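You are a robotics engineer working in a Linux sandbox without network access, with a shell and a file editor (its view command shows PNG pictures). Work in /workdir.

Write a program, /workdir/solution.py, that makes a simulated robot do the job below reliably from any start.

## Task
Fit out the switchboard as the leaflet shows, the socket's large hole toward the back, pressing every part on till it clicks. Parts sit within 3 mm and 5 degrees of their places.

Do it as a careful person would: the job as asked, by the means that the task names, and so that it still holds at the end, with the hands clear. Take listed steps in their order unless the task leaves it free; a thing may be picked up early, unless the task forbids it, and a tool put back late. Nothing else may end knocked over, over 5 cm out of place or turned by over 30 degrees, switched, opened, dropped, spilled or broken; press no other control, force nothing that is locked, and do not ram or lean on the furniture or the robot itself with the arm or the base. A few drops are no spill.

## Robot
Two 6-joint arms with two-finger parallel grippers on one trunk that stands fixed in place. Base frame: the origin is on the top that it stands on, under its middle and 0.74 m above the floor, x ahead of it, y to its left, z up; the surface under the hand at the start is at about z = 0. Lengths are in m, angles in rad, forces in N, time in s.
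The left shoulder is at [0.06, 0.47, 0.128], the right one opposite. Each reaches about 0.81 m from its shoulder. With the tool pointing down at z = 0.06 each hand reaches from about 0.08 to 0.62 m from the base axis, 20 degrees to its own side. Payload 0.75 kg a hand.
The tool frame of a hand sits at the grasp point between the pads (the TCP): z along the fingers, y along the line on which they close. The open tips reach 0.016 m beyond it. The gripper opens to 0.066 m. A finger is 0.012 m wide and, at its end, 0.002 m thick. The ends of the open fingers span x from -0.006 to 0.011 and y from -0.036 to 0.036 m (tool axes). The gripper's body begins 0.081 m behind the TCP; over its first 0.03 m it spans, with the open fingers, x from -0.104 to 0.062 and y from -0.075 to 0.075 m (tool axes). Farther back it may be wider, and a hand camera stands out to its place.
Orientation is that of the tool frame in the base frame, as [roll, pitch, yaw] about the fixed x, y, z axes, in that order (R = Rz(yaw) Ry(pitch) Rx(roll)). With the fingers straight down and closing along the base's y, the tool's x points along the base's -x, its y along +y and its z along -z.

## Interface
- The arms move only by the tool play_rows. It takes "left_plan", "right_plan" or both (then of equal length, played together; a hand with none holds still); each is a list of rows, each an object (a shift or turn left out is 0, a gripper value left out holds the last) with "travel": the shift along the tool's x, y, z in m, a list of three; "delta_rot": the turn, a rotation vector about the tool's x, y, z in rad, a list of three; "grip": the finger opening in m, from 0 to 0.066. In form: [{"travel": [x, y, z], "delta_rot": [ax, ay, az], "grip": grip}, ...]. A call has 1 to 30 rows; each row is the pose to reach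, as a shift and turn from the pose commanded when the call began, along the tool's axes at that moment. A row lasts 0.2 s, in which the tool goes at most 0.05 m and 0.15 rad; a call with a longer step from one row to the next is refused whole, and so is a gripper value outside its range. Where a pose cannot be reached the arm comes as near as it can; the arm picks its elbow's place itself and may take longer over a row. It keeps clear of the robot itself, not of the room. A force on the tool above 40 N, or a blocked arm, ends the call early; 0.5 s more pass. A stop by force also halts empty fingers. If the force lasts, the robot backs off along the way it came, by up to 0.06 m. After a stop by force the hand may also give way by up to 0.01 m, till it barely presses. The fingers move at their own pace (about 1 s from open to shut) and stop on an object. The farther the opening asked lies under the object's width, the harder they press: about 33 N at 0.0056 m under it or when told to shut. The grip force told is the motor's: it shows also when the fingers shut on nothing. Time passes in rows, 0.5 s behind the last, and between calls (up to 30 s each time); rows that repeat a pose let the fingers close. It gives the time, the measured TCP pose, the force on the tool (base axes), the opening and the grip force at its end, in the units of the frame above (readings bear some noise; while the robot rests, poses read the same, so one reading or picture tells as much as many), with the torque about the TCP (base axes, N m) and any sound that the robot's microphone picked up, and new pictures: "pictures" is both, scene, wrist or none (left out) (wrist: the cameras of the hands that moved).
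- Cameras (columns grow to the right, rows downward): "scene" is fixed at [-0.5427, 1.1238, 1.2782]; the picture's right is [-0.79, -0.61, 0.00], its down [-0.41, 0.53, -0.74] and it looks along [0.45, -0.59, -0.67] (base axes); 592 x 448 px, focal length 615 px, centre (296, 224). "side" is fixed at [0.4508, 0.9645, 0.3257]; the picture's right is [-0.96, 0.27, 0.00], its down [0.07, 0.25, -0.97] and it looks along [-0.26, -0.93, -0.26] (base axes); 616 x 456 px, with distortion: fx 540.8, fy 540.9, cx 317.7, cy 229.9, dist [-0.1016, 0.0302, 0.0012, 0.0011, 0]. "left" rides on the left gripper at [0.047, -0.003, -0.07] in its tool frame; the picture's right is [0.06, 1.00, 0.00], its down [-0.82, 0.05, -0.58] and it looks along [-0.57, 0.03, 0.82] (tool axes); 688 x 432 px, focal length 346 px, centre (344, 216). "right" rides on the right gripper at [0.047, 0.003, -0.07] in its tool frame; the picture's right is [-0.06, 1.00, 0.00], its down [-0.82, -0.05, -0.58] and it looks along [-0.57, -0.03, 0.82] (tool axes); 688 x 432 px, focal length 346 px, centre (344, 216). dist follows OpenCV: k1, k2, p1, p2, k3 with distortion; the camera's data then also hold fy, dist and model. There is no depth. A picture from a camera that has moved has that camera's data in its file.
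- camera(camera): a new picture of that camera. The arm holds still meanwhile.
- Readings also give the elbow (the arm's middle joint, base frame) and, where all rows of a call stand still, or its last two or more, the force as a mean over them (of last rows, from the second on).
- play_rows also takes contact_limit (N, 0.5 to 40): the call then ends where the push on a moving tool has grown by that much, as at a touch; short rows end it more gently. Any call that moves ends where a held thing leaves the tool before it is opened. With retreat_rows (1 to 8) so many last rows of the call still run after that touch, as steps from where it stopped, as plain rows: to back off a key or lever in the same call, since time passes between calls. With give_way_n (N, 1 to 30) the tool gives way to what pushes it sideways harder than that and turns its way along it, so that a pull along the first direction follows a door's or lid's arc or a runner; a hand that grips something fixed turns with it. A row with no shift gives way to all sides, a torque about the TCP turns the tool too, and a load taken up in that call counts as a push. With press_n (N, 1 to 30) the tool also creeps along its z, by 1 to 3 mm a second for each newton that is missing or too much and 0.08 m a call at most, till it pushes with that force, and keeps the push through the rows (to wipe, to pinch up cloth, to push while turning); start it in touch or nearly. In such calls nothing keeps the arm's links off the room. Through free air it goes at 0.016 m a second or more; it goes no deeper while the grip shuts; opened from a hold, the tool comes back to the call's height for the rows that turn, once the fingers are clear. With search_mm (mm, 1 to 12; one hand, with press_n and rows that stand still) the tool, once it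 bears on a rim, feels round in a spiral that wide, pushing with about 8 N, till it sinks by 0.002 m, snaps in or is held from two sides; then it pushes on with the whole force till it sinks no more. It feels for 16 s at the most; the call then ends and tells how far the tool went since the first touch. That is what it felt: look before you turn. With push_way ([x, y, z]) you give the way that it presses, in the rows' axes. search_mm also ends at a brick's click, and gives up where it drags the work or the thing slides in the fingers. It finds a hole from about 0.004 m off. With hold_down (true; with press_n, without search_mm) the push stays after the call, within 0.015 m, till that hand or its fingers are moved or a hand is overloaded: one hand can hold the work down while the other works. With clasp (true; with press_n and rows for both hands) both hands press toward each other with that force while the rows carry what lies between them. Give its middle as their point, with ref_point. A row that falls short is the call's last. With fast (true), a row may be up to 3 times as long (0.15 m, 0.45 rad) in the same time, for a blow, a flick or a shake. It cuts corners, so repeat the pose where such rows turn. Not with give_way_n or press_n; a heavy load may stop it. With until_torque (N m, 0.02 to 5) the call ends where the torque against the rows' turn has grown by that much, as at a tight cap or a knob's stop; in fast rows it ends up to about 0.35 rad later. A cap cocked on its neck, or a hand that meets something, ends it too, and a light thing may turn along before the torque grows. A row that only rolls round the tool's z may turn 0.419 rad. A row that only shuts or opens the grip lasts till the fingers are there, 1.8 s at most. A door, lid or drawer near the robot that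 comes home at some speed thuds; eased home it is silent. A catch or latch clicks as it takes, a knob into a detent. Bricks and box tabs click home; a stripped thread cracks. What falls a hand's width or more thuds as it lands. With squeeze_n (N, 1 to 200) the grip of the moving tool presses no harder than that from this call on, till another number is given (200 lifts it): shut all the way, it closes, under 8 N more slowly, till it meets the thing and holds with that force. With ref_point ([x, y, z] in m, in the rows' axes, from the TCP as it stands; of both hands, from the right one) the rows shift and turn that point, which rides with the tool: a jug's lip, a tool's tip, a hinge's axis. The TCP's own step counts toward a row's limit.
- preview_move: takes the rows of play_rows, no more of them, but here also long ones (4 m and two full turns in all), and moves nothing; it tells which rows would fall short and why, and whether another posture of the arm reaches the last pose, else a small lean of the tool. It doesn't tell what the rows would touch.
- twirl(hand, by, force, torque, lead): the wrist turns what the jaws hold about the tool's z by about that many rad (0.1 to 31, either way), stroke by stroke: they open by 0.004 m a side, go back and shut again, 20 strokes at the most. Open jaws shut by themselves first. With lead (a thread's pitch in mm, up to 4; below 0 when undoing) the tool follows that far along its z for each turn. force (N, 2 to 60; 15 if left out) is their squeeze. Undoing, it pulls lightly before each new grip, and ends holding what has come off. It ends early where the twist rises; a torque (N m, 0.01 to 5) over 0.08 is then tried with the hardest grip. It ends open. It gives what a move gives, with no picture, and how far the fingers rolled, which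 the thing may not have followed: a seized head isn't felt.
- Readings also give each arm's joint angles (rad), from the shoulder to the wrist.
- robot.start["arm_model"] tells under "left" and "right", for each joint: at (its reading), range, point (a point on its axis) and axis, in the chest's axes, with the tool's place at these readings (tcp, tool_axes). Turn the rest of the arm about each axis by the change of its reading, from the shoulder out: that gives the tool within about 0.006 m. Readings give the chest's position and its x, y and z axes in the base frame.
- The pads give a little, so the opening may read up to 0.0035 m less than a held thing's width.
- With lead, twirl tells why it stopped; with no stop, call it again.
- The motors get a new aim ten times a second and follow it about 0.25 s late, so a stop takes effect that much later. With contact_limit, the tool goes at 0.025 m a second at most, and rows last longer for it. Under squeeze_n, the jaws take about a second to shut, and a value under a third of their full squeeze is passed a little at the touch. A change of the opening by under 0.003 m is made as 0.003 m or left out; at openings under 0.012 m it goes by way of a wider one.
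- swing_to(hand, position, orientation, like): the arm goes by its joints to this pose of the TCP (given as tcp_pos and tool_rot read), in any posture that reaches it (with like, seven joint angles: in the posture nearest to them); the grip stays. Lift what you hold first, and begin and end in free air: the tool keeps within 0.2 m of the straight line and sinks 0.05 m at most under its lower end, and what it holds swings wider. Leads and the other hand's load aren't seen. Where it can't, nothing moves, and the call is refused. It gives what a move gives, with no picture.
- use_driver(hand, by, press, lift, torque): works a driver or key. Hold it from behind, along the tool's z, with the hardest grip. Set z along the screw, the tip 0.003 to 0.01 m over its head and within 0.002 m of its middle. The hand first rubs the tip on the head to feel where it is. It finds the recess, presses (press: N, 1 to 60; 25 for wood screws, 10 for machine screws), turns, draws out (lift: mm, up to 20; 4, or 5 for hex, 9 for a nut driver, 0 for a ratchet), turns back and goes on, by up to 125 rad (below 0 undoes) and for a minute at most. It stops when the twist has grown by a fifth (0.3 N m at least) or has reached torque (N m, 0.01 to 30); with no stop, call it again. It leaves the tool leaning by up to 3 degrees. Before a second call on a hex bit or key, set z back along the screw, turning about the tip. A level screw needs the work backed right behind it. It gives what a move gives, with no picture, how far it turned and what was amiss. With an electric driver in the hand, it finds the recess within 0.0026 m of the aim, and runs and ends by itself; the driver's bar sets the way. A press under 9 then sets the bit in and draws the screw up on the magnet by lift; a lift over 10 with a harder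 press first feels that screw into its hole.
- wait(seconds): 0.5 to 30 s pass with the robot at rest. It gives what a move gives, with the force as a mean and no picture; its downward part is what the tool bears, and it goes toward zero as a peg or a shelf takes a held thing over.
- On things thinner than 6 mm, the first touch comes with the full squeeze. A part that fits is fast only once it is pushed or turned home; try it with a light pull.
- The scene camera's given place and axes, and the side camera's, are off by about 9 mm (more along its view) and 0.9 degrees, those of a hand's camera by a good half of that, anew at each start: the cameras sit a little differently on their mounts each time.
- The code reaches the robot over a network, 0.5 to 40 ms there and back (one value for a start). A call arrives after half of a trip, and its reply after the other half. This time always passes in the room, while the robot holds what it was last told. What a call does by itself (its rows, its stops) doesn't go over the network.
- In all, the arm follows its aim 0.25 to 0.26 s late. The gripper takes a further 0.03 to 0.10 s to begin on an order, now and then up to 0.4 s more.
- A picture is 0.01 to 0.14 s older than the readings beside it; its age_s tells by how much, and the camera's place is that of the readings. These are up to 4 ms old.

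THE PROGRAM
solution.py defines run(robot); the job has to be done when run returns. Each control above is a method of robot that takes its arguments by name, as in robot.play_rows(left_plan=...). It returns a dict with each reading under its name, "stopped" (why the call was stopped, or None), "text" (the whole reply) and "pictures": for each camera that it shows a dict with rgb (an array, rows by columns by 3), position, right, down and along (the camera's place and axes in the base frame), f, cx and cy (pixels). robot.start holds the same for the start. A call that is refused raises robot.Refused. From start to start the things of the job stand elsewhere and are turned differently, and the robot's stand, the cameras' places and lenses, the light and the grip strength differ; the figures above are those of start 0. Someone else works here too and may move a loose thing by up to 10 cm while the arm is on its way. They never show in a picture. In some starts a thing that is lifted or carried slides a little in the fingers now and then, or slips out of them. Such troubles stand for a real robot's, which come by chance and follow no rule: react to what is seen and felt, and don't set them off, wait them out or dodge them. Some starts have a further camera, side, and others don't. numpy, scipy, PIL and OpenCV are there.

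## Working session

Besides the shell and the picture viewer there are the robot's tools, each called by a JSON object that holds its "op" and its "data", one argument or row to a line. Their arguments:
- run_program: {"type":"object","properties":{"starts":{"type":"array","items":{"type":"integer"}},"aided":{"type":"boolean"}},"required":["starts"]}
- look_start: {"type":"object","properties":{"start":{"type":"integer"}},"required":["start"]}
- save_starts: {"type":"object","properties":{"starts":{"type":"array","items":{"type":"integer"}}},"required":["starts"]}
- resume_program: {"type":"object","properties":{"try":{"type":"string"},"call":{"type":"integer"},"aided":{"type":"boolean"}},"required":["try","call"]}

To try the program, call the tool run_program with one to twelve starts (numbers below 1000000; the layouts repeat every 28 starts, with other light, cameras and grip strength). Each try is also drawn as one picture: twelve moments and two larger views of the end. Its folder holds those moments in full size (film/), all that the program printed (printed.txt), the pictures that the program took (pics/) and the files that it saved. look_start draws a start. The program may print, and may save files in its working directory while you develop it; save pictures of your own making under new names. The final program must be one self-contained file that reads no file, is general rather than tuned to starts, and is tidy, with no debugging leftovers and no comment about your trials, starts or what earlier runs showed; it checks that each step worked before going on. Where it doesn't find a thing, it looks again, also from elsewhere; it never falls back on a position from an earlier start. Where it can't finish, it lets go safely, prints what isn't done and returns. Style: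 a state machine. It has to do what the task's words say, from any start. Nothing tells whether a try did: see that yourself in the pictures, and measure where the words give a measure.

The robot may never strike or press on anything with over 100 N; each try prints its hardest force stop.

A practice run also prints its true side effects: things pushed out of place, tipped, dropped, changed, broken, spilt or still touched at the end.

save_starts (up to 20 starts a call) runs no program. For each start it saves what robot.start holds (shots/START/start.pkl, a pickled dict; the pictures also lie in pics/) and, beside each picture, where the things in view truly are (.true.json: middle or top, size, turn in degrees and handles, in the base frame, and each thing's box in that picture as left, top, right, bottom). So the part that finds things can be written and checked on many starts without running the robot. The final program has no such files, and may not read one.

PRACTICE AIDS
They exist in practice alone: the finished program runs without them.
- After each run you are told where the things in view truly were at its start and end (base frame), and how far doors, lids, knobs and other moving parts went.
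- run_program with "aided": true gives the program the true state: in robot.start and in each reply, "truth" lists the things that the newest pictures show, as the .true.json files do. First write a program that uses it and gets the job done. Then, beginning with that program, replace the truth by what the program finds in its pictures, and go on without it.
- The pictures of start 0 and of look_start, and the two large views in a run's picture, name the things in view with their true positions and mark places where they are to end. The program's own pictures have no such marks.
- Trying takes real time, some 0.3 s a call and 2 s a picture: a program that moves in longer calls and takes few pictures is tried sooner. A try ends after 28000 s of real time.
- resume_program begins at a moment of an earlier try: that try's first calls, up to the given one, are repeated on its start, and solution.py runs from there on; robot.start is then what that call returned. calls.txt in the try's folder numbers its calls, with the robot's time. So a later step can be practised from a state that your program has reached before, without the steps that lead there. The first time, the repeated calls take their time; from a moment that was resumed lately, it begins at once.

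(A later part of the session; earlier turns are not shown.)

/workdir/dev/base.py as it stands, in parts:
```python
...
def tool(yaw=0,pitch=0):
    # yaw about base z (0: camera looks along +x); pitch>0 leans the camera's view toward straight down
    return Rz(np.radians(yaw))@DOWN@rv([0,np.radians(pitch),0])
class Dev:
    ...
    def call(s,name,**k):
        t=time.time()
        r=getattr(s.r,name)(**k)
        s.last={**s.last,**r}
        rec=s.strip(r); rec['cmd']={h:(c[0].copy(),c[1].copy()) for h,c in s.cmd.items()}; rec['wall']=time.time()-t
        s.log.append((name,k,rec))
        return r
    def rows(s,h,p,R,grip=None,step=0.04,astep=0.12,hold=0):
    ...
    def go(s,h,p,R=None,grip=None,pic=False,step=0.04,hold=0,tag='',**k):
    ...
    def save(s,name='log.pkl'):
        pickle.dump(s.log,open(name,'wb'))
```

View /tmp/a.png

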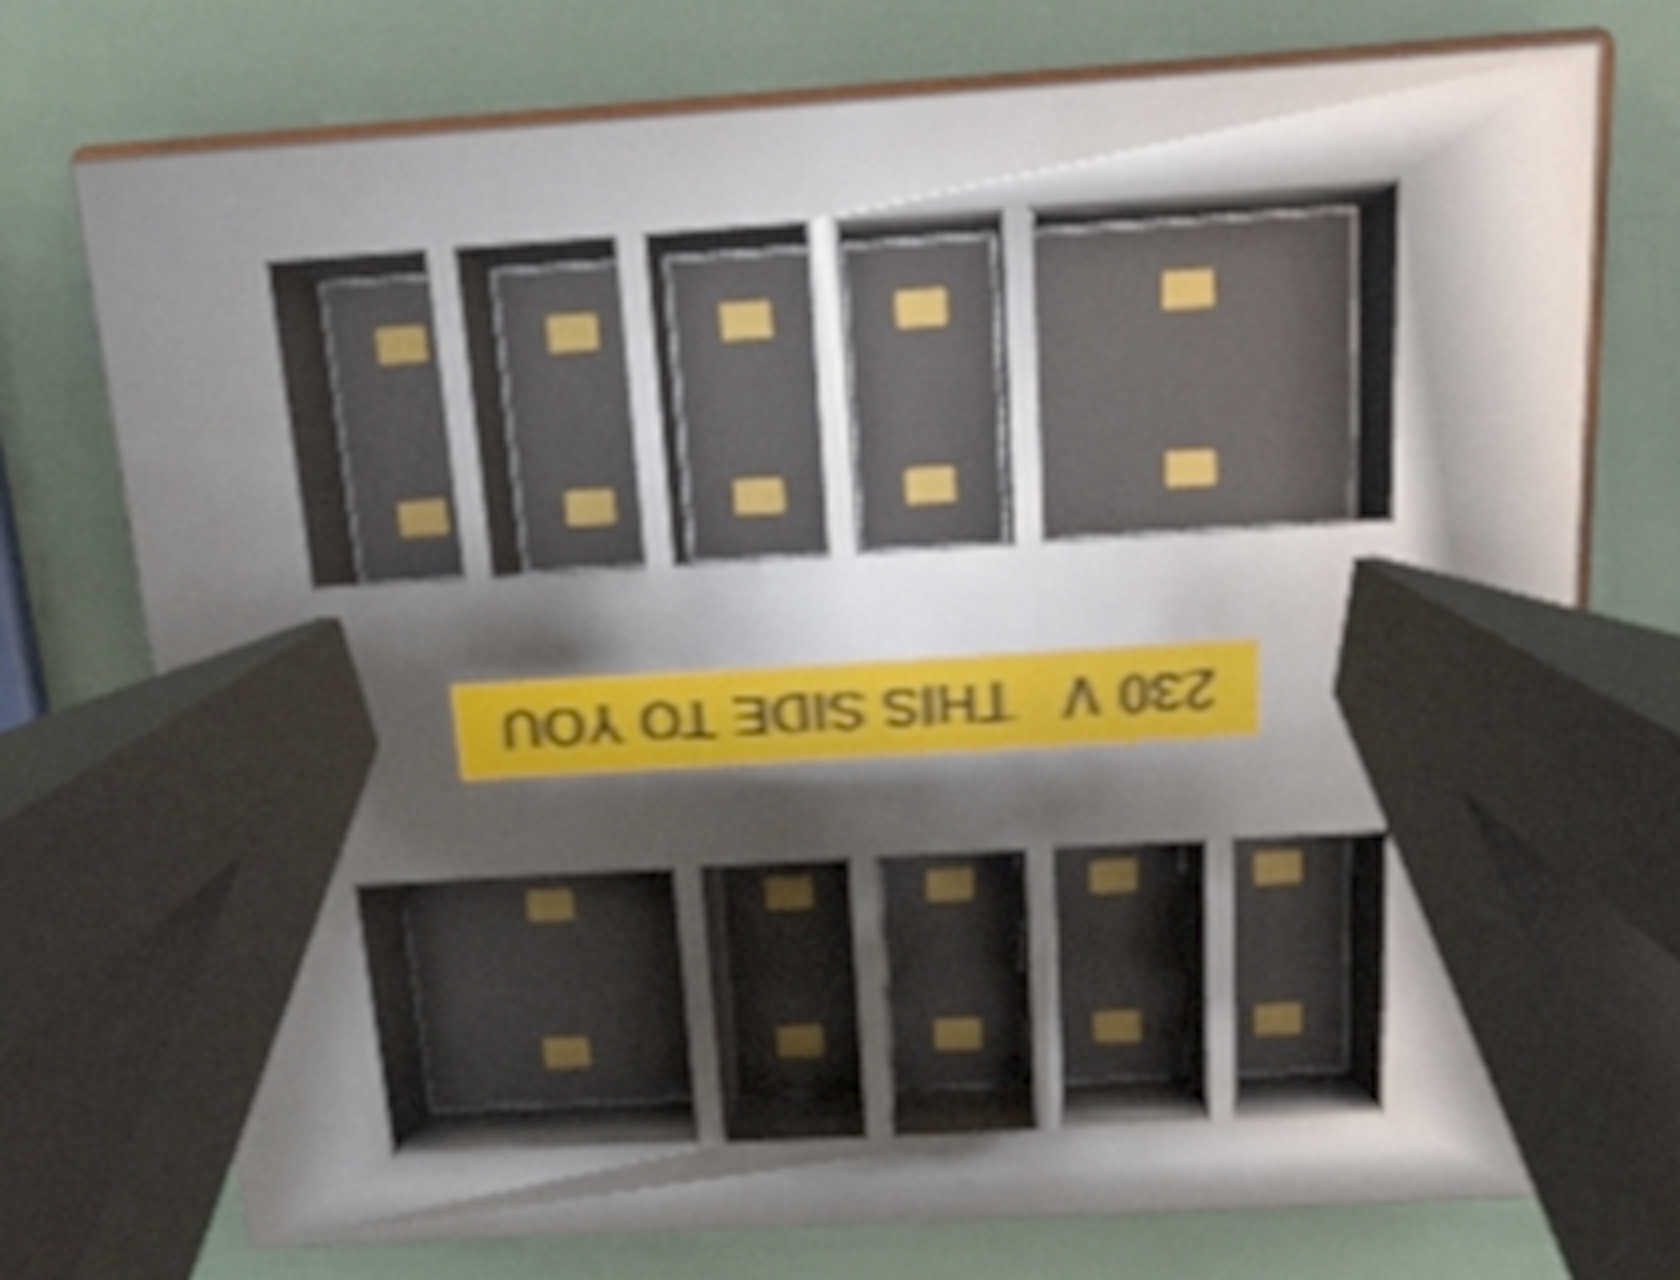

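```bash
cd /workdir && cat > dev/e2.py <<'E'
def both(d,pl,Rl,pr,Rr,grip=None,hold=2):
    a=d.rows('left',pl,Rl,grip);b=d.rows('right',pr,Rr,grip)
    n=max(len(a),len(b))+hold
    a+=[dict(a[-1])]*(n-len(a));b+=[dict(b[-1])]*(n-len(b))
    d.cmd['left']=(np.array(pl,float),Rl);d.cmd['right']=(np.array(pr,float),Rr)
    r=d.call('play_rows',left_plan=a[:30],right_plan=b[:30],pictures='wrist')
    if r['stopped']: print('STOP',r['stopped'])
def wrap(a): return (a+180)%360-180
def run(robot):
    d=Dev(robot)
    try:
        T=robot.start['truth']
        box=[t for t in T if t['name']=='switchboard box'][0]; bx,by=box['centre'][:2]
        for x,y,z,yaw,pit in[(0.30,0.2,0.27,0,15),(0.37,0.3,0.27,0,15),(0.28,0.33,0.27,0,20),(0.2,0.28,0.27,0,20),(0.28,0.33,0.22,-60,20)]:
            both(d,[x,y,z],tool(yaw,pit),[x,-y,z],tool(-yaw,pit))
        for g in(0.045,0.028,0.0,0.058,0.066):
            both(d,[0.2,0.22,0.15],tool(-90,20),[0.2,-0.22,0.15],tool(90,20),grip=g,hold=6)
        for h,sg in(('left',1),('right',-1)):
            o='right' if h=='left' else 'left'
            d.go(o,[0.3,-sg*0.36,0.2],tool(sg*45,0))
            for dx,dy,z,yaw,pit in[(0,0.07,0.2,-90,15),(0.03,0.03,0.13,-90,0),(-0.04,0.0,0.09,-90,0),(-0.04,0.05,0.13,-135,10),(-0.04,0.03,0.14,0,10),(0.0,0.06,0.14,60,15),(0,0.05,0.14,-45,30)]:
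                d.go(h,[bx+dx,by+sg*dy,z],tool(sg*yaw,pit),pic=True,hold=2)
            d.go(h,[0.3,sg*0.2,0.15],tool(-sg*45,0))
            seen=0
            for t in T:
                c=np.array(t['centre'])
                if (c[1]-by)*sg<0.1 or 'board' in t['name']: continue
                if t['tilt']==0 and abs(t['yaw']-box['yaw'])<1.5 and np.random.rand()<0.6: continue
                rad=np.degrees(np.arctan2(c[1]-sg*0.47,c[0]-0.06))
                yaw=t['yaw']
                if abs(wrap(yaw-rad))>90: yaw+=180
                yaw=rad+wrap(yaw-rad)
                p0,R0=d.cmd[h]
                d.go(h,[c[0],c[1],0.10],tool(yaw,5),pic=True,hold=2,tag=t['name'])
                d.go(h,[c[0],c[1],0.068],tool(yaw,0),pic=True,hold=2,tag=t['name'])
                d.go(h,[c[0],c[1],0.11],tool(rad,0))
    finally:
        d.save()
E
cat dev/base.py dev/e2.py > solution.py
```

```text
(no output)
```

{"op": "run_program", "data": {
  "starts": [0,3,7,15,21,23],
  "aided": true
}}

```text
start 0: the program ran to its end; ended at 123 s after 58 calls; force stops 0; side effects: none; picture: runs/005_start0/film.png
truly, at the start (base frame, m): switchboard box middle [0.293, 0.007, 0.019], turned -90.0 degrees; red main switch middle [0.253, 0.331, 0.02], turned -90.0 degrees; black fuse base middle [0.253, -0.239, 0.019], turned -90.0 degrees; orange neon indicator middle [0.253, 0.203, 0.02], turned -90.0 degrees; white switch module middle [0.253, -0.137, 0.02], turned -90.0 degrees; grey fan regulator middle [0.253, -0.302, 0.024], turned -90.0 degrees; three pin socket module middle [0.253, 0.267, 0.019], turned -90.0 degrees; white switch module middle [0.237, 0.373, 0.017], turned -96.0 degrees; white switch module middle [0.348, 0.155, 0.02],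 turned -90.0 degrees; white switch module middle [0.401, -0.154, 0.013], turned -9.0 degrees; green bell push middle [0.253, -0.188, 0.021], turned -90.0 degrees; china fuse carrier middle [0.351, 0.249, 0.014], turned 9.0 degrees; black regulator knob middle [0.167, -0.383, 0.008], turned 27.0 degrees; gold cover frame middle [0.373, 0.411, 0.009], turned -114.0 degrees; gold cover frame middle [0.38, -0.354, 0.009], turned -94.0 degrees; switchboard leaflet middle [0.534, 0.043, 0.133], turned -89.0 degrees
truly, at the end (base frame, m): switchboard box middle [0.293, 0.007, 0.019], turned -90.0 degrees; red main switch middle [0.253, 0.331, 0.02], turned -90.0 degrees; black fuse base middle [0.253, -0.239, 0.019], turned -90.0 degrees; orange neon indicator middle [0.253, 0.203, 0.02], turned -90.0 degrees; white switch module middle [0.253, -0.137, 0.02], turned -90.0 degrees; grey fan regulator middle [0.253, -0.302, 0.024], turned -90.0 degrees; three pin socket module middle [0.253, 0.267, 0.019], turned -90.0 degrees; white switch module middle [0.237, 0.373, 0.017], turned -96.0 degrees; white switch module middle [0.348, 0.155, 0.02], turned -90.0 degrees; white switch module middle [0.401, -0.154, 0.013], turned -9.0 degrees; green bell push middle [0.253, -0.188, 0.021], turned -90.0 degrees; china fuse carrier middle [0.351, 0.249, 0.014], turned 9.0 degrees; black regulator knob middle [0.167, -0.383, 0.008], turned 27.0 degrees; gold cover frame middle [0.373, 0.411, 0.009], turned -114.0 degrees; gold cover frame middle [0.38, -0.354, 0.009], turned -94.0 degrees; right module board middle [0.303, -0.253, 0.003], turned -90.0 degrees
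rr [-18.5   3.6 -11.8] [ -1.   -2.  -11.7] F [0.3, -0.2, -4.0] op 0.066 0.1 None None w1.3
44 grey fan regulator right t 98.7 cmd [ 253. -302.  100.] err [-50.5  11.7  -6.4] [  0.3  -2.4 -12.2] F [4.0, 4.6, 0.3] op 0.066 0.2 None None w2.3
45 grey fan regulator right t 99.8 cmd [ 253. -302.   68.] err [-46.6  11.   -3.2] [  1.   -2.7 -12.2] F [0.4, 1.4, 3.1] op 0.066 0.1 None None w1.8
46  right t 102.0 cmd [ 253. -302.  110.] err [-54.    7.7  -8.7] [ -0.3  -1.9 -12.1] F [1.1, 0.3, -4.1] op 0.066 0.0 None None w1.7
47 white switch module right t 104.5 cmd [ 401. -154.  100.] err [-26.9 -24.3   1. ] [  0.4  -2.3 -12. ] F [-4.9, -3.1, -0.6] op 0.066 0.2 None None w2.5
48 white switch module right t 105.6 cmd [ 401. -154.   68.] err [-21.7 -23.2   3.8] [  0.9  -2.4 -12.1] F [0.5, 1.6, 2.4] op 0.066 0.1 None None w1.5
49  right t 107.7 cmd [ 401. -154.  110.] err [-27.4 -26.4  -8.7] [ -0.8  -1.1 -12.7] F [0.3, -0.1, -4.5] op 0.066 0.1 None None w1.3
50 green bell push right t 110.1 cmd [ 253. -188.  100.] err [-28.3   6.3  -5.6] [ -0.3  -2.1 -12.5] F [2.7, 5.6, -1.0] op 0.066 0.0 None None w1.9
51 green bell push right t 111.2 cmd [ 253. -188.   68.] err [-27.9   7.   -3.5] [ -0.1  -2.3 -12. ] F [2.9, 5.0, -0.9] op 0.066 0.1 None None w1.3
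52  right t 112.9 cmd [ 253. -188.  110.] err [-30.1   4.3 -10.6] [ -0.9  -2.1 -11.9] F [0.7, 0.6, -4.0] op 0.066 0.0 None None w0.9
53 black regulator knob right t 114.8 cmd [ 167. -383.  100.] err [-49.2  53.4  -9. ] [-0.  -3.5 -8.1] F [0.2, -0.6, -0.4] op 0.066 0.1 stopped in row 7 (right hand): the arm was blocked (upper arm on something outside); the commanded pose is now the measured one None w1.7
54 black regulator knob right t 116.0 cmd [ 167. -383.   68.] err [-47.6  58.2  -2.6] [ 0.7 -2.9 -8.6] F [0.1, 0.8, 1.8] op 0.066 0.1 None None w1.2
55  right t 116.9 cmd [ 167. -383.  110.] err [-47.7  54.8 -37.2] [ -0.1  -3.2 -17.2] F [2.0, 1.4, 2.9] op 0.066 0.0 stopped in row 2 (right hand): the arm was blocked (upper arm on something outside); the commanded pose is now the measured one None w0.7
56 gold cover frame right t 119.3 cmd [ 380. -354.  100.] err [-53.7 -12.6 -31.2] [  0.2  -2.1 -17.6] F [-5.0, -0.9, -0.4] op 0.066 0.1 None None w1.8
57 gold cover frame right t 120.4 cmd [ 380. -354.   68.] err [-48.8 -12.  -24.1] [  0.2  -2.7 -17.5] F [0.5, 0.5, 2.4] op 0.066 0.1 None None w1.2
58  right t 123.0 cmd [ 380. -354.  110.] err [-55.4 -11.5 -34.9] [ -0.4  -1.6 -17.3] F [0.7, 0.4, -4.2] op 0.066 0.0 None None w1.4

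start 3: the program ran to its end; ended at 128 s after 61 calls; force stops 0; side effects: none; picture: runs/005_start3/film.png
truly, at the start (base frame, m): switchboard box middle [0.293, 0.007, 0.019], turned -90.0 degrees; red main switch middle [0.253, 0.331, 0.02], turned -90.0 degrees; black fuse base middle [0.253, -0.239, 0.019], turned -90.0 degrees; orange neon indicator middle [0.253, 0.203, 0.02], turned -90.0 degrees; white switch module middle [0.253, -0.137, 0.02], turned -90.0 degrees; grey fan regulator middle [0.16, -0.279, 0.018], turned -25.0 degrees; three pin socket module middle [0.205, 0.414, 0.016], turned 14.0 degrees; white switch module middle [0.288, 0.415, 0.015], turned 119.0 degrees; white switch module middle [0.348, 0.155, 0.02], turned -90.0 degrees; white switch module middle [0.348, -0.141, 0.02], turned -90.0 degrees; green bell push middle [0.253, -0.188, 0.021], turned -90.0 degrees; china fuse carrier middle [0.253, 0.153, 0.017], turned -90.0 degrees; black regulator knob middle [0.209, -0.413, 0.008], turned -113.0 degrees; gold cover frame middle [0.35, 0.297, 0.011], turned -90.0 degrees; gold cover frame middle [0.327, -0.381, 0.011], turned -93.0 degrees; left module board middle [0.303, 0.267, 0.003], turned -90.0 degrees
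truly, at the end (base frame, m): switchboard box middle [0.293, 0.007, 0.019], turned -90.0 degrees; red main switch middle [0.253, 0.331, 0.02], turned -90.0 degrees; black fuse base middle [0.253, -0.239, 0.019], turned -90.0 degrees; orange neon indicator middle [0.253, 0.203, 0.02], turned -90.0 degrees; white switch module middle [0.253, -0.137, 0.02], turned -90.0 degrees; grey fan regulator middle [0.16, -0.279, 0.018], turned -25.0 degrees; three pin socket module middle [0.205, 0.414, 0.016], turned 14.0 degrees; white switch module middle [0.288, 0.415, 0.015], turned 119.0 degrees; white switch module middle [0.348, 0.155, 0.02], turned -90.0 degrees; white switch module middle [0.348, -0.141, 0.02], turned -90.0 degrees; green bell push middle [0.253, -0.188, 0.021], turned -90.0 degrees; china fuse carrier middle [0.253, 0.153, 0.017], turned -90.0 degrees; black regulator knob middle [0.209, -0.413, 0.008], turned -113.0 degrees; gold cover frame middle [0.35, 0.297, 0.011], turned -90.0 degrees; gold cover frame middle [0.327, -0.381, 0.011], turned -93.0 degrees; right module board middle [0.303, -0.253, 0.003], turned -90.0 degrees
1  -9.1] [ -0.7  -2.2 -13.6] F [1.0, 0.5, -3.8] op 0.0659 0.0 None None w1.3
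47 white switch module right t 101.7 cmd [ 253. -137.  100.] err [-22.    7.8  -1.6] [  0.2  -2.5 -14.1] F [-2.8, -5.3, -1.5] op 0.0659 0.0 None None w2.1
48 white switch module right t 102.8 cmd [ 253. -137.   68.] err [-19.9  11.4   1.5] [  0.2  -2.7 -13.6] F [-0.1, 1.3, 3.3] op 0.0659 0.0 None None w1.1
49  right t 104.3 cmd [ 253. -137.  110.] err [-21.2   6.7 -11.8] [ -1.2  -2.2 -13.9] F [0.7, 0.3, -4.2] op 0.0659 0.1 None None w1.0
50 grey fan regulator right t 107.9 cmd [ 160. -279.  100.] err [-49.4  36.4  -8.3] [  0.1  -2.7 -13.8] F [1.2, 4.8, 0.7] op 0.0659 0.0 None None w2.3
51 grey fan regulator right t 109.0 cmd [ 160. -279.   68.] err [-49.5  37.2  -5.5] [  0.8  -2.6 -13.8] F [0.8, 1.3, 1.7] op 0.0659 0.0 None None w1.1
52  right t 112.2 cmd [ 160. -279.  110.] err [-52.   33.5 -11.8] [ -0.6  -2.5 -13.8] F [0.0, 0.9, -3.1] op 0.0659 0.0 None None w1.7
53 green bell push right t 114.2 cmd [ 253. -188.  100.] err [-33.9  10.3  -4.2] [  0.1  -2.5 -13.9] F [-3.2, -5.1, -1.5] op 0.0659 0.2 None None w1.5
54 green bell push right t 115.3 cmd [ 253. -188.   68.] err [-30.7  14.1   0.3] [  0.6  -2.6 -13.7] F [-0.4, 0.7, 3.4] op 0.0659 0.0 None None w1.1
55  right t 117.1 cmd [ 253. -188.  110.] err [-34.4   8.7 -10.3] [ -0.9  -2.  -13.6] F [0.9, 0.5, -3.6] op 0.0659 0.1 None None w1.2
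56 black regulator knob right t 118.9 cmd [ 209. -413.  100.] err [-64.8  68.5  -7.6] [ -0.   -2.7 -15.5] F [-0.2, -0.6, -2.4] op 0.0659 0.0 stopped in row 7 (right hand): the arm was blocked (upper arm on something outside); the commanded pose is now the measured one None w1.7
57 black regulator knob right t 120.0 cmd [ 209. -413.   68.] err [-60.6  72.8  -3.3] [  0.6  -2.8 -16.1] F [2.9, 2.6, 1.5] op 0.0659 0.0 None None w1.4
58  right t 121.5 cmd [ 209. -413.  110.] err [-61.7  66.9 -37.7] [-2.7 -1.6 10.4] F [2.1, 3.5, 0.1] op 0.0659 0.1 stopped in row 5 (right hand): the arm was blocked (upper arm on something outside); the commanded pose is now the measured one None w0.8
59 gold cover frame right t 124.4 cmd [ 327. -381.  100.] err [-71.4  85.4 -36.2] [-2.8 -1.4  9.9] F [-2.1, -3.1, 0.5] op 0.0659 0.1 None None w2.4
60 gold cover frame right t 125.5 cmd [ 327. -381.   68.] err [-67.3  87.5 -31.9] [-2.7 -1.9 10.2] F [0.6, 1.5, 2.8] op 0.0659 0.2 None None w1.2
61  right t 128.1 cmd [ 327. -381.  110.] err [-71.9  86.1 -42.1] [-3.1 -0.7 10.9] F [-0.2, 1.0, -4.1] op 0.0659 0.1 None None w1.5

start 7: the program ran to its end; ended at 127 s after 61 calls; force stops 0; side effects: none; picture: runs/005_start7/film.png
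truly, at the start (base frame, m): switchboard box middle [0.293, 0.007, 0.019], turned -90.0 degrees; red main switch middle [0.225, 0.398, 0.017], turned -64.0 degrees; black fuse base middle [0.253, -0.239, 0.019], turned -90.0 degrees; orange neon indicator middle [0.253, 0.203, 0.02], turned -90.0 degrees; white switch module middle [0.253, -0.137, 0.02], turned -90.0 degrees; grey fan regulator middle [0.134, -0.286, 0.018], turned -68.0 degrees; three pin socket module middle [0.253, 0.267, 0.019], turned -90.0 degrees; white switch module middle [0.279, 0.406, 0.016], turned 115.0 degrees; white switch module middle [0.348, 0.155, 0.02], turned -90.0 degrees; white switch module middle [0.402, -0.142, 0.012], turned -1.0 degrees; green bell push middle [0.394, -0.226, 0.016], turned 12.0 degrees; china fuse carrier middle [0.253, 0.153, 0.017], turned -90.0 degrees; black regulator knob middle [0.128, -0.357, 0.008], turned 113.0 degrees; gold cover frame middle [0.35, 0.297, 0.011], turned -90.0 degrees; gold cover frame middle [0.357, -0.36, 0.011], turned -150.0 degrees; right module board middle [0.303, -0.253, 0.003], turned -90.0 degrees
truly, at the end (base frame, m): switchboard box middle [0.293, 0.007, 0.019], turned -90.0 degrees; red main switch middle [0.225, 0.398, 0.017], turned -64.0 degrees; black fuse base middle [0.253, -0.239, 0.019], turned -90.0 degrees; orange neon indicator middle [0.253, 0.203, 0.02], turned -90.0 degrees; white switch module middle [0.253, -0.137, 0.02], turned -90.0 degrees; grey fan regulator middle [0.134, -0.286, 0.018], turned -68.0 degrees; three pin socket module middle [0.253, 0.267, 0.019], turned -90.0 degrees; white switch module middle [0.279, 0.406, 0.016], turned 115.0 degrees; white switch module middle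 [0.348, 0.155, 0.02], turned -90.0 degrees; white switch module middle [0.402, -0.142, 0.012], turned -1.0 degrees; green bell push middle [0.394, -0.226, 0.016], turned 12.0 degrees; china fuse carrier middle [0.253, 0.153, 0.017], turned -90.0 degrees; black regulator knob middle [0.128, -0.357, 0.008], turned 113.0 degrees; gold cover frame middle [0.35, 0.297, 0.011], turned -90.0 degrees; gold cover frame middle [0.357, -0.36, 0.011], turned -150.0 degrees; right module board middle [0.303, -0.253, 0.003], turned -90.0 degrees
 -0.   -2.8 -13.7] F [0.0, 1.7, 1.3] op 0.0659 0.0 None None w1.5
46  right t 99.4 cmd [ 253. -239.  110.] err [-44.3   7.6  -8.6] [ -0.8  -2.4 -13.2] F [0.9, 1.4, -3.5] op 0.0659 0.1 None None w1.6
47 grey fan regulator right t 102.3 cmd [ 134. -286.  100.] err [-49.8  41.5  -9.7] [  0.   -3.  -13.7] F [-0.2, 5.1, -1.1] op 0.0659 0.1 None None w2.8
48 grey fan regulator right t 103.5 cmd [ 134. -286.   68.] err [-49.7  40.6  -7.1] [ -0.   -3.3 -13.4] F [0.0, 2.5, 1.3] op 0.0659 0.0 None None w1.4
49  right t 105.5 cmd [ 134. -286.  110.] err [-50.4  38.2 -13.2] [ -0.6  -3.  -13.3] F [-0.7, 1.5, -3.4] op 0.0659 0.1 None None w1.3
50 white switch module right t 108.6 cmd [ 402. -142.  100.] err [-24.6 -27.1   4.6] [  0.1  -2.8 -13. ] F [-4.8, -3.1, -0.9] op 0.0659 0.0 None None w2.6
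51 white switch module right t 109.8 cmd [ 402. -142.   68.] err [-21.6 -25.    7.9] [  0.3  -2.6 -13.4] F [0.9, 0.1, 1.9] op 0.0659 0.1 None None w1.1
52  right t 111.7 cmd [ 402. -142.  110.] err [-26.7 -28.5  -7.1] [ -1.2  -1.5 -13.7] F [0.7, 0.8, -4.9] op 0.0659 0.1 None None w1.4
53 green bell push right t 113.7 cmd [ 394. -226.  100.] err [-44.2 -21.8  -0.6] [ -0.5  -1.7 -13.2] F [5.8, 4.7, -0.6] op 0.0659 0.1 None None w1.6
54 green bell push right t 114.8 cmd [ 394. -226.   68.] err [-42.2 -20.8   3.2] [  0.2  -2.1 -13.5] F [3.4, 2.2, -0.2] op 0.0659 0.0 None None w1.2
55  right t 116.2 cmd [ 394. -226.  110.] err [-47.2 -24.   -3.7] [ -0.7  -1.5 -13.8] F [0.1, 0.5, -4.3] op 0.0659 0.1 None None w0.7
56 black regulator knob right t 119.5 cmd [ 128. -357.  100.] err [-65.6  45.2  -9. ] [  0.3  -3.2 -13.7] F [-0.3, 3.2, 0.0] op 0.0659 0.0 None None w2.8
57 black regulator knob right t 120.6 cmd [ 128. -357.   68.] err [-64.5  43.5  -7.7] [ -0.1  -3.2 -13.5] F [0.0, 3.1, 0.5] op 0.0659 0.1 None None w1.1
58  right t 122.6 cmd [ 128. -357.  110.] err [-64.2  41.8 -26.1] [-1.9 -3.5 -0.5] F [-0.5, 3.8, 0.1] op 0.0659 0.0 stopped in row 8 (right hand): the arm was blocked (upper arm on something outside); the commanded pose is now the measured one None w1.2
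59 gold cover frame right t 124.8 cmd [ 357. -360.  100.] err [-70.   53.  -18.4] [-1.8 -2.5  3.2] F [-3.0, -2.7, -0.6] op 0.0659 0.1 None None w2.1
60 gold cover frame right t 125.9 cmd [ 357. -360.   68.] err [-65.4  55.2 -16. ] [-1.6 -2.8  3.2] F [0.7, -0.3, 2.7] op 0.0659 0.0 None None w1.0
61  right t 126.9 cmd [ 357. -360.  110.] err [-69.5  53.2 -23.9] [-2.4 -2.1  3.6] F [1.3, -0.4, -3.4] op 0.0659 0.0 None None w0.5

start 15: the program ran to its end; ended at 131 s after 58 calls; force stops 0; side effects: none; picture: runs/005_start15/film.png
truly, at the start (base frame, m): switchboard box middle [0.243, 0.007, 0.019], turned -90.0 degrees; red main switch middle [0.175, 0.334, 0.017], turned 19.0 degrees; black fuse base middle [0.203, -0.239, 0.019], turned -90.0 degrees; orange neon indicator middle [0.203, 0.203, 0.02], turned -90.0 degrees; white switch module middle [0.203, -0.137, 0.02], turned -90.0 degrees; grey fan regulator middle [0.174, -0.384, 0.024], turned 73.0 degrees; three pin socket module middle [0.203, 0.267, 0.019], turned -90.0 degrees; white switch module middle [0.222, 0.417, 0.013], turned 71.0 degrees; white switch module middle [0.298, 0.155, 0.02], turned -90.0 degrees; white switch module middle [0.298, -0.141, 0.02], turned -90.0 degrees; green bell push middle [0.279, -0.307, 0.017], turned -24.0 degrees; china fuse carrier middle [0.203, 0.153, 0.017], turned -90.0 degrees; black regulator knob middle [0.113, -0.271, 0.008], turned 157.0 degrees; gold cover frame middle [0.314, 0.414, 0.009], turned 98.0 degrees; gold cover frame middle [0.309, -0.402, 0.008], turned 7.0 degrees; switchboard leaflet middle [0.492, 0.073, 0.133], turned -92.0 degrees
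truly, at the end (base frame, m): switchboard box middle [0.243, 0.007, 0.019], turned -90.0 degrees; red main switch middle [0.175, 0.334, 0.017], turned 19.0 degrees; black fuse base middle [0.203, -0.239, 0.019], turned -90.0 degrees; orange neon indicator middle [0.203, 0.203, 0.02], turned -90.0 degrees; white switch module middle [0.203, -0.137, 0.02], turned -90.0 degrees; grey fan regulator middle [0.174, -0.384, 0.024], turned 73.0 degrees; three pin socket module middle [0.203, 0.267, 0.019], turned -90.0 degrees; white switch module middle [0.222, 0.417, 0.013], turned 71.0 degrees; white switch module middle [0.298, 0.155, 0.02], turned -90.0 degrees; white switch module middle [0.298, -0.141, 0.02], turned -90.0 degrees; green bell push middle [0.279, -0.307, 0.017], turned -24.0 degrees; china fuse carrier middle [0.203, 0.153, 0.017], turned -90.0 degrees; black regulator knob middle [0.113, -0.271, 0.008], turned 157.0 degrees; gold cover frame middle [0.314, 0.414, 0.009], turned 98.0 degrees; gold cover frame middle [0.309, -0.402, 0.008], turned 7.0 degrees; right module board middle [0.253, -0.253, 0.003], turned -90.0 degrees
e switch module right t 98.1 cmd [ 203. -137.  100.] err [ 2.5 -1.9 -0.5] [-0.4 -0.8 -0.3] F [0.7, 1.3, 2.4] op 0.0657 0.1 None None w2.5
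42 white switch module right t 99.2 cmd [ 203. -137.   68.] err [ 2.7 -0.2  0. ] [-0.4 -1.  -0.2] F [0.0, 1.6, 2.5] op 0.0657 0.0 None None w1.6
43  right t 100.6 cmd [ 203. -137.  110.] err [  1.1  -4.  -12.2] [-2.2 -0.   0.3] F [0.3, 0.3, -4.2] op 0.0657 0.0 None None w1.1
44 grey fan regulator right t 102.9 cmd [ 174. -384.  100.] err [2.6 1.3 0.5] [-0.  -0.7 -0.3] F [3.7, 3.4, -0.4] op 0.0657 0.0 None None w2.5
45 grey fan regulator right t 103.6 cmd [ 174. -384.   68.] err [ 2.2 -0.1 17.4] [-2.7  0.3 -0.3] F [3.0, 2.8, 2.2] op 0.0657 0.1 None None w1.1
46  right t 105.5 cmd [ 174. -384.  110.] err [ 0.4 -0.6 12.5] [-3.1  0.5  0.2] F [0.4, 0.2, -3.5] op 0.0657 0.1 None None w1.2
47 white switch module right t 108.0 cmd [ 298. -141.  100.] err [ 1.  -3.2  1.8] [-2.8  0.4 -0.6] F [-4.1, -5.9, -1.5] op 0.0657 0.0 None None w1.8
48 white switch module right t 109.1 cmd [ 298. -141.   68.] err [ 1.7 -1.6  2.5] [-3.3  0.2 -0.1] F [2.5, 3.2, 0.7] op 0.0657 0.0 None None w1.2
49  right t 110.9 cmd [ 298. -141.  110.] err [ 1.  -1.6 -8.5] [-4.4  1.2  0.1] F [0.0, 0.1, -3.7] op 0.0657 0.0 None None w0.9
50 green bell push right t 114.2 cmd [ 279. -307.  100.] err [1.8 1.  8.8] [-3.1  0.8 -0.1] F [3.3, 3.4, -2.3] op 0.0657 0.1 None None w2.5
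51 green bell push right t 115.3 cmd [ 279. -307.   68.] err [ 2.5 -0.6 14.3] [-2.3  0.2 -0.1] F [0.8, 0.9, 2.9] op 0.0657 0.1 None None w1.3
52  right t 117.7 cmd [ 279. -307.  110.] err [ 0.1 -1.2  5.4] [-3.4  1.  -0.3] F [0.5, 0.1, -3.9] op 0.0657 0.0 None None w1.6
53 black regulator knob right t 122.2 cmd [ 113. -271.  100.] err [3.4 0.6 9. ] [-3.3 -0.  -0.4] F [1.3, 4.3, 0.4] op 0.0657 0.0 None None w3.2
54 black regulator knob right t 123.3 cmd [ 113. -271.   68.] err [ 3.3 -0.3 12.7] [-2.3 -0.4 -0.1] F [0.3, 0.8, 3.0] op 0.0657 0.1 None None w1.1
55  right t 126.3 cmd [ 113. -271.  110.] err [ 2.1 -2.4  5.4] [-3.8  0.2  0.5] F [-0.4, 0.5, -4.3] op 0.0657 0.2 None None w1.6
56 gold cover frame right t 129.2 cmd [ 309. -402.  100.] err [-0.7  1.  14.2] [-2.7  0.5  0.2] F [-3.2, -0.8, -2.7] op 0.0657 0.1 None None w2.0
57 gold cover frame right t 130.3 cmd [ 309. -402.   68.] err [ 2.   1.  17.2] [-2.6  0.6  0. ] F [2.8, 0.4, 0.3] op 0.0657 0.1 None None w1.5
58  right t 131.3 cmd [ 309. -402.  110.] err [-0.5  0.6  9.3] [-2.9  1.3 -0.5] F [1.1, 0.2, -4.0] op 0.0657 0.0 None None w0.7

start 21: the program ran to its end; ended at 129 s after 64 calls; force stops 1, the hardest at 48 N; side effects: none; picture: runs/005_start21/film.png
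truly, at the start (base frame, m): switchboard box middle [0.293, 0.007, 0.019], turned -90.0 degrees; red main switch middle [0.23, 0.333, 0.017], turned 128.0 degrees; black fuse base middle [0.253, -0.239, 0.019], turned -90.0 degrees; orange neon indicator middle [0.253, 0.203, 0.02], turned -90.0 degrees; white switch module middle [0.253, -0.137, 0.02], turned -90.0 degrees; grey fan regulator middle [0.181, -0.405, 0.018], turned -97.0 degrees; three pin socket module middle [0.253, 0.267, 0.019], turned -90.0 degrees; white switch module middle [0.203, 0.399, 0.013], turned -160.0 degrees; white switch module middle [0.348, 0.155, 0.02], turned -90.0 degrees; white switch module middle [0.395, -0.188, 0.015], turned -23.0 degrees; green bell push middle [0.253, -0.188, 0.021], turned -90.0 degrees; china fuse carrier middle [0.302, 0.417, 0.011], turned 64.0 degrees; black regulator knob middle [0.298, -0.395, 0.012], turned -109.0 degrees; gold cover frame middle [0.35, 0.297, 0.011], turned -90.0 degrees; gold cover frame middle [0.393, -0.312, 0.01], turned -179.0 degrees; right module board middle [0.303, -0.253, 0.003], turned -90.0 degrees
truly, at the end (base frame, m): switchboard box middle [0.315, 0.047, 0.019], turned -90.0 degrees; red main switch middle [0.233, 0.347, 0.017], turned 128.0 degrees; black fuse base middle [0.253, -0.239, 0.019], turned -90.0 degrees; orange neon indicator middle [0.256, 0.216, 0.02], turned -90.0 degrees; white switch module middle [0.253, -0.137, 0.02], turned -90.0 degrees; grey fan regulator middle [0.181, -0.405, 0.018], turned -97.0 degrees; three pin socket module middle [0.256, 0.28, 0.019], turned -90.0 degrees; white switch module middle [0.203, 0.401, 0.013], turned -159.0 degrees; white switch module middle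 [0.35, 0.167, 0.02], turned -90.0 degrees; white switch module middle [0.395, -0.188, 0.015], turned -23.0 degrees; green bell push middle [0.32, -0.192, 0.021], turned -87.0 degrees; china fuse carrier middle [0.305, 0.429, 0.012], turned 63.0 degrees; black regulator knob middle [0.298, -0.395, 0.012], turned -109.0 degrees; gold cover frame middle [0.353, 0.309, 0.011], turned -90.0 degrees; gold cover frame middle [0.393, -0.312, 0.01], turned -179.0 degrees; right module board middle [0.303, -0.253, 0.003], turned -90.0 degrees
.4  -2.6] [  0.2  -2.8 -14.1] F [-1.7, -4.4, -0.3] op 0.066 0.1 None None w2.2
51 white switch module right t 107.3 cmd [ 253. -137.   68.] err [-17.5  10.7  -1. ] [  0.   -3.1 -13.7] F [0.7, 1.5, 1.6] op 0.066 0.1 None None w1.1
52  right t 108.8 cmd [ 253. -137.  110.] err [-20.7   6.5 -11.4] [ -1.   -2.5 -13.7] F [1.1, -0.1, -3.4] op 0.066 0.0 None None w0.9
53 grey fan regulator right t 110.8 cmd [ 181. -405.  100.] err [-55.4  73.3  -8.6] [ -0.2  -3.4 -18.1] F [-0.8, -2.2, -0.8] op 0.066 0.0 stopped in row 8 (right hand): the arm was blocked (upper arm on something outside); the commanded pose is now the measured one None w1.6
54 grey fan regulator right t 111.9 cmd [ 181. -405.   68.] err [-53.   77.   -6.7] [  0.4  -3.3 -18. ] F [0.3, 1.9, 1.3] op 0.066 0.0 None None w1.2
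55  right t 113.4 cmd [ 181. -405.  110.] err [-52.9  72.  -40.4] [-3.1 -2.4 14.1] F [1.5, 2.3, 0.4] op 0.066 0.0 stopped in row 5 (right hand): the arm was blocked (upper arm on something outside); the commanded pose is now the measured one None w0.8
56 white switch module right t 115.9 cmd [ 395. -188.  100.] err [-118.9  110.6  -45.2] [-4.2 -1.3 16.5] F [-8.9, -18.0, 8.1] op 0.0637 0.2 None None w2.9
57 white switch module right t 116.8 cmd [ 395. -188.   68.] err [-118.3  109.4  -13.7] [-3.   1.3 18. ] F [-0.3, -1.1, -0.1] op 0.064 0.1 stopped in row 3 (right hand): the force on the tool passed its limit at 48 N (the readings are from after the stop); the commanded pose is now the measured one None w1.4
58  right t 119.3 cmd [ 395. -188.  110.] err [-118.3  111.1  -23.3] [-3.6  2.  17.5] F [1.2, 2.0, -2.6] op 0.0614 0.1 None None w1.5
59 black regulator knob right t 121.4 cmd [ 298. -395.  100.] err [-48.4  95.5  -4.7] [-2.6  1.5 17.6] F [3.2, 3.1, -0.7] op 0.0614 0.1 None None w2.0
60 black regulator knob right t 122.5 cmd [ 298. -395.   68.] err [-49.7  94.4  -0.1] [-2.4  1.  17.8] F [1.8, 1.8, 0.9] op 0.0614 0.1 None None w1.3
61  right t 124.6 cmd [ 298. -395.  110.] err [-51.3  93.1  -6.5] [-2.7  1.7 18.4] F [0.9, 0.7, -3.5] op 0.0614 0.1 None None w1.6
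62 gold cover frame right t 126.3 cmd [ 393. -312.  100.] err [-79.7 118.4  -6.8] [-2.3  1.  18. ] F [-2.9, -4.5, -0.4] op 0.0614 0.1 None None w1.8
63 gold cover frame right t 127.5 cmd [ 393. -312.   68.] err [-79.8 118.5  -6.3] [-2.2  1.4 17.7] F [2.1, 3.0, -0.1] op 0.0614 0.0 None None w1.2
64  right t 128.8 cmd [ 393. -312.  110.] err [-81.  117.4 -15. ] [-3.1  2.1 17.5] F [0.6, 1.6, -4.1] op 0.0614 0.0 None None w1.0

start 23: the program ran to its end; ended at 128 s after 58 calls; force stops 0; side effects: none; picture: runs/005_start23/film.png
truly, at the start (base frame, m): switchboard box middle [0.293, 0.007, 0.019], turned -90.0 degrees; red main switch middle [0.199, 0.365, 0.011], turned 180.0 degrees; black fuse base middle [0.319, -0.416, 0.011], turned -92.0 degrees; orange neon indicator middle [0.253, 0.203, 0.02], turned -90.0 degrees; white switch module middle [0.253, -0.137, 0.02], turned -90.0 degrees; grey fan regulator middle [0.179, -0.272, 0.018], turned 111.0 degrees; three pin socket module middle [0.253, 0.267, 0.019], turned -90.0 degrees; white switch module middle [0.251, 0.328, 0.017], turned -129.0 degrees; white switch module middle [0.348, 0.155, 0.02], turned -90.0 degrees; white switch module middle [0.402, -0.148, 0.012], turned 2.0 degrees; green bell push middle [0.253, -0.188, 0.021], turned -90.0 degrees; china fuse carrier middle [0.253, 0.153, 0.017], turned -90.0 degrees; black regulator knob middle [0.163, -0.378, 0.008], turned 127.0 degrees; gold cover frame middle [0.39, 0.358, 0.01], turned 20.0 degrees; gold cover frame middle [0.35, -0.283, 0.011], turned -90.0 degrees; left module board middle [0.303, 0.267, 0.003], turned -90.0 degrees
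truly, at the end (base frame, m): switchboard box middle [0.293, 0.007, 0.019], turned -90.0 degrees; red main switch middle [0.199, 0.365, 0.011], turned 180.0 degrees; black fuse base middle [0.319, -0.416, 0.011], turned -92.0 degrees; orange neon indicator middle [0.253, 0.203, 0.02], turned -90.0 degrees; white switch module middle [0.253, -0.137, 0.02], turned -90.0 degrees; grey fan regulator middle [0.179, -0.272, 0.018], turned 111.0 degrees; three pin socket module middle [0.253, 0.267, 0.019], turned -90.0 degrees; white switch module middle [0.251, 0.328, 0.017], turned -129.0 degrees; white switch module middle [0.348, 0.155, 0.02], turned -90.0 degrees; white switch module middle [0.402, -0.148, 0.012], turned 2.0 degrees; green bell push middle [0.253, -0.188, 0.021], turned -90.0 degrees; china fuse carrier middle [0.253, 0.153, 0.017], turned -90.0 degrees; black regulator knob middle [0.163, -0.378, 0.008], turned 127.0 degrees; gold cover frame middle [0.39, 0.358, 0.01], turned 20.0 degrees; gold cover frame middle [0.35, -0.283, 0.011], turned -90.0 degrees; right module board middle [0.303, -0.253, 0.003], turned -90.0 degrees
 t 93.9 cmd [253. -23. 140.] err [-0.1  0.3 -8.8] [-1.2 -0.1  0.2] F [4.7, 9.0, 1.3] op 0.0655 0.0 None None w3.5
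44  right t 96.6 cmd [293. -53. 140.] err [-0.2  0.3 -7.2] [-1.   0.1  0.4] F [4.9, 6.3, 0.7] op 0.0655 0.0 None None w1.9
45  right t 100.2 cmd [293. -43. 140.] err [ 0.  -3.2  0.1] [ -0.   -2.5 -13.4] F [-1.0, -1.0, 0.7] op 0.0655 0.1 None None w3.1
46  right t 101.8 cmd [ 300. -200.  150.] err [-38.5   2.9  -3.6] [ -0.2  -2.  -13. ] F [2.4, 4.1, 0.8] op 0.0655 0.0 None None w1.3
47 black fuse base right t 104.1 cmd [ 319. -416.  100.] err [-84.3   1.5  -2. ] [  0.6  -2.2 -13.4] F [3.9, 1.2, 1.8] op 0.0655 0.1 None None w2.2
48 black fuse base right t 105.3 cmd [ 319. -416.   68.] err [-81.9   1.5   0.3] [  0.7  -2.8 -13. ] F [-0.1, -0.4, 2.7] op 0.0655 0.0 None None w1.3
49  right t 108.2 cmd [ 319. -416.  110.] err [-87.1   2.   -6.1] [  0.4  -1.9 -12.6] F [-0.1, -0.8, -3.6] op 0.0655 0.0 None None w1.5
50 grey fan regulator right t 112.1 cmd [ 179. -272.  100.] err [-48.3  25.5  -7.2] [ -0.   -2.7 -13.8] F [-0.9, -4.0, -0.7] op 0.0655 0.0 None None w2.6
51 grey fan regulator right t 113.3 cmd [ 179. -272.   68.] err [-45.7  29.4  -3.2] [  0.5  -3.2 -13.1] F [-0.2, 0.9, 2.9] op 0.0655 0.0 None None w1.1
52  right t 115.4 cmd [ 179. -272.  110.] err [-47.5  26.2 -11.1] [ -0.4  -2.8 -12.9] F [0.5, 0.1, -3.6] op 0.0655 0.0 None None w1.3
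53 white switch module right t 118.2 cmd [ 402. -148.  100.] err [-25.6 -29.4   2.7] [  0.3  -2.5 -13. ] F [-4.0, -3.3, -2.2] op 0.0655 0.1 None None w2.3
54 white switch module right t 119.3 cmd [ 402. -148.   68.] err [-22.5 -24.4   5.8] [  0.4  -2.2 -13.1] F [0.3, -0.1, 2.9] op 0.0655 0.1 None None w1.3
55  right t 121.3 cmd [ 402. -148.  110.] err [-27.6 -27.7  -8. ] [ -0.9  -1.5 -13.5] F [1.3, 0.9, -4.3] op 0.0655 0.1 None None w1.0
56 black regulator knob right t 124.4 cmd [ 163. -378.  100.] err [-33.6  54.3  -8.4] [  0.4  -2.8 -24.8] F [0.2, -2.3, -1.3] op 0.0655 0.0 stopped in row 14 (right hand): the arm was blocked (upper arm on something outside); the commanded pose is now the measured one None w2.1
57 black regulator knob right t 125.5 cmd [ 163. -378.   68.] err [-30.1  58.3  -4.8] [  1.4  -3.  -24.6] F [0.3, 0.1, 1.4] op 0.0655 0.0 None None w1.4
58  right t 127.6 cmd [ 163. -378.  110.] err [-32.3  55.  -34.5] [-1.7 -1.9 20.1] F [1.7, 2.0, 1.6] op 0.0655 0.0 stopped in row 8 (right hand): the arm was blocked (upper arm on something outside); the commanded pose is now the measured one None w1.2
```

```bash
ls /workdir/runs; df -h /workdir | tail -1
```

```text
003_start20
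004_start20
005_start0
005_start15
005_start21
005_start23
005_start3
005_start7
/dev/vda        252G  2.1G   80G   3% /
```

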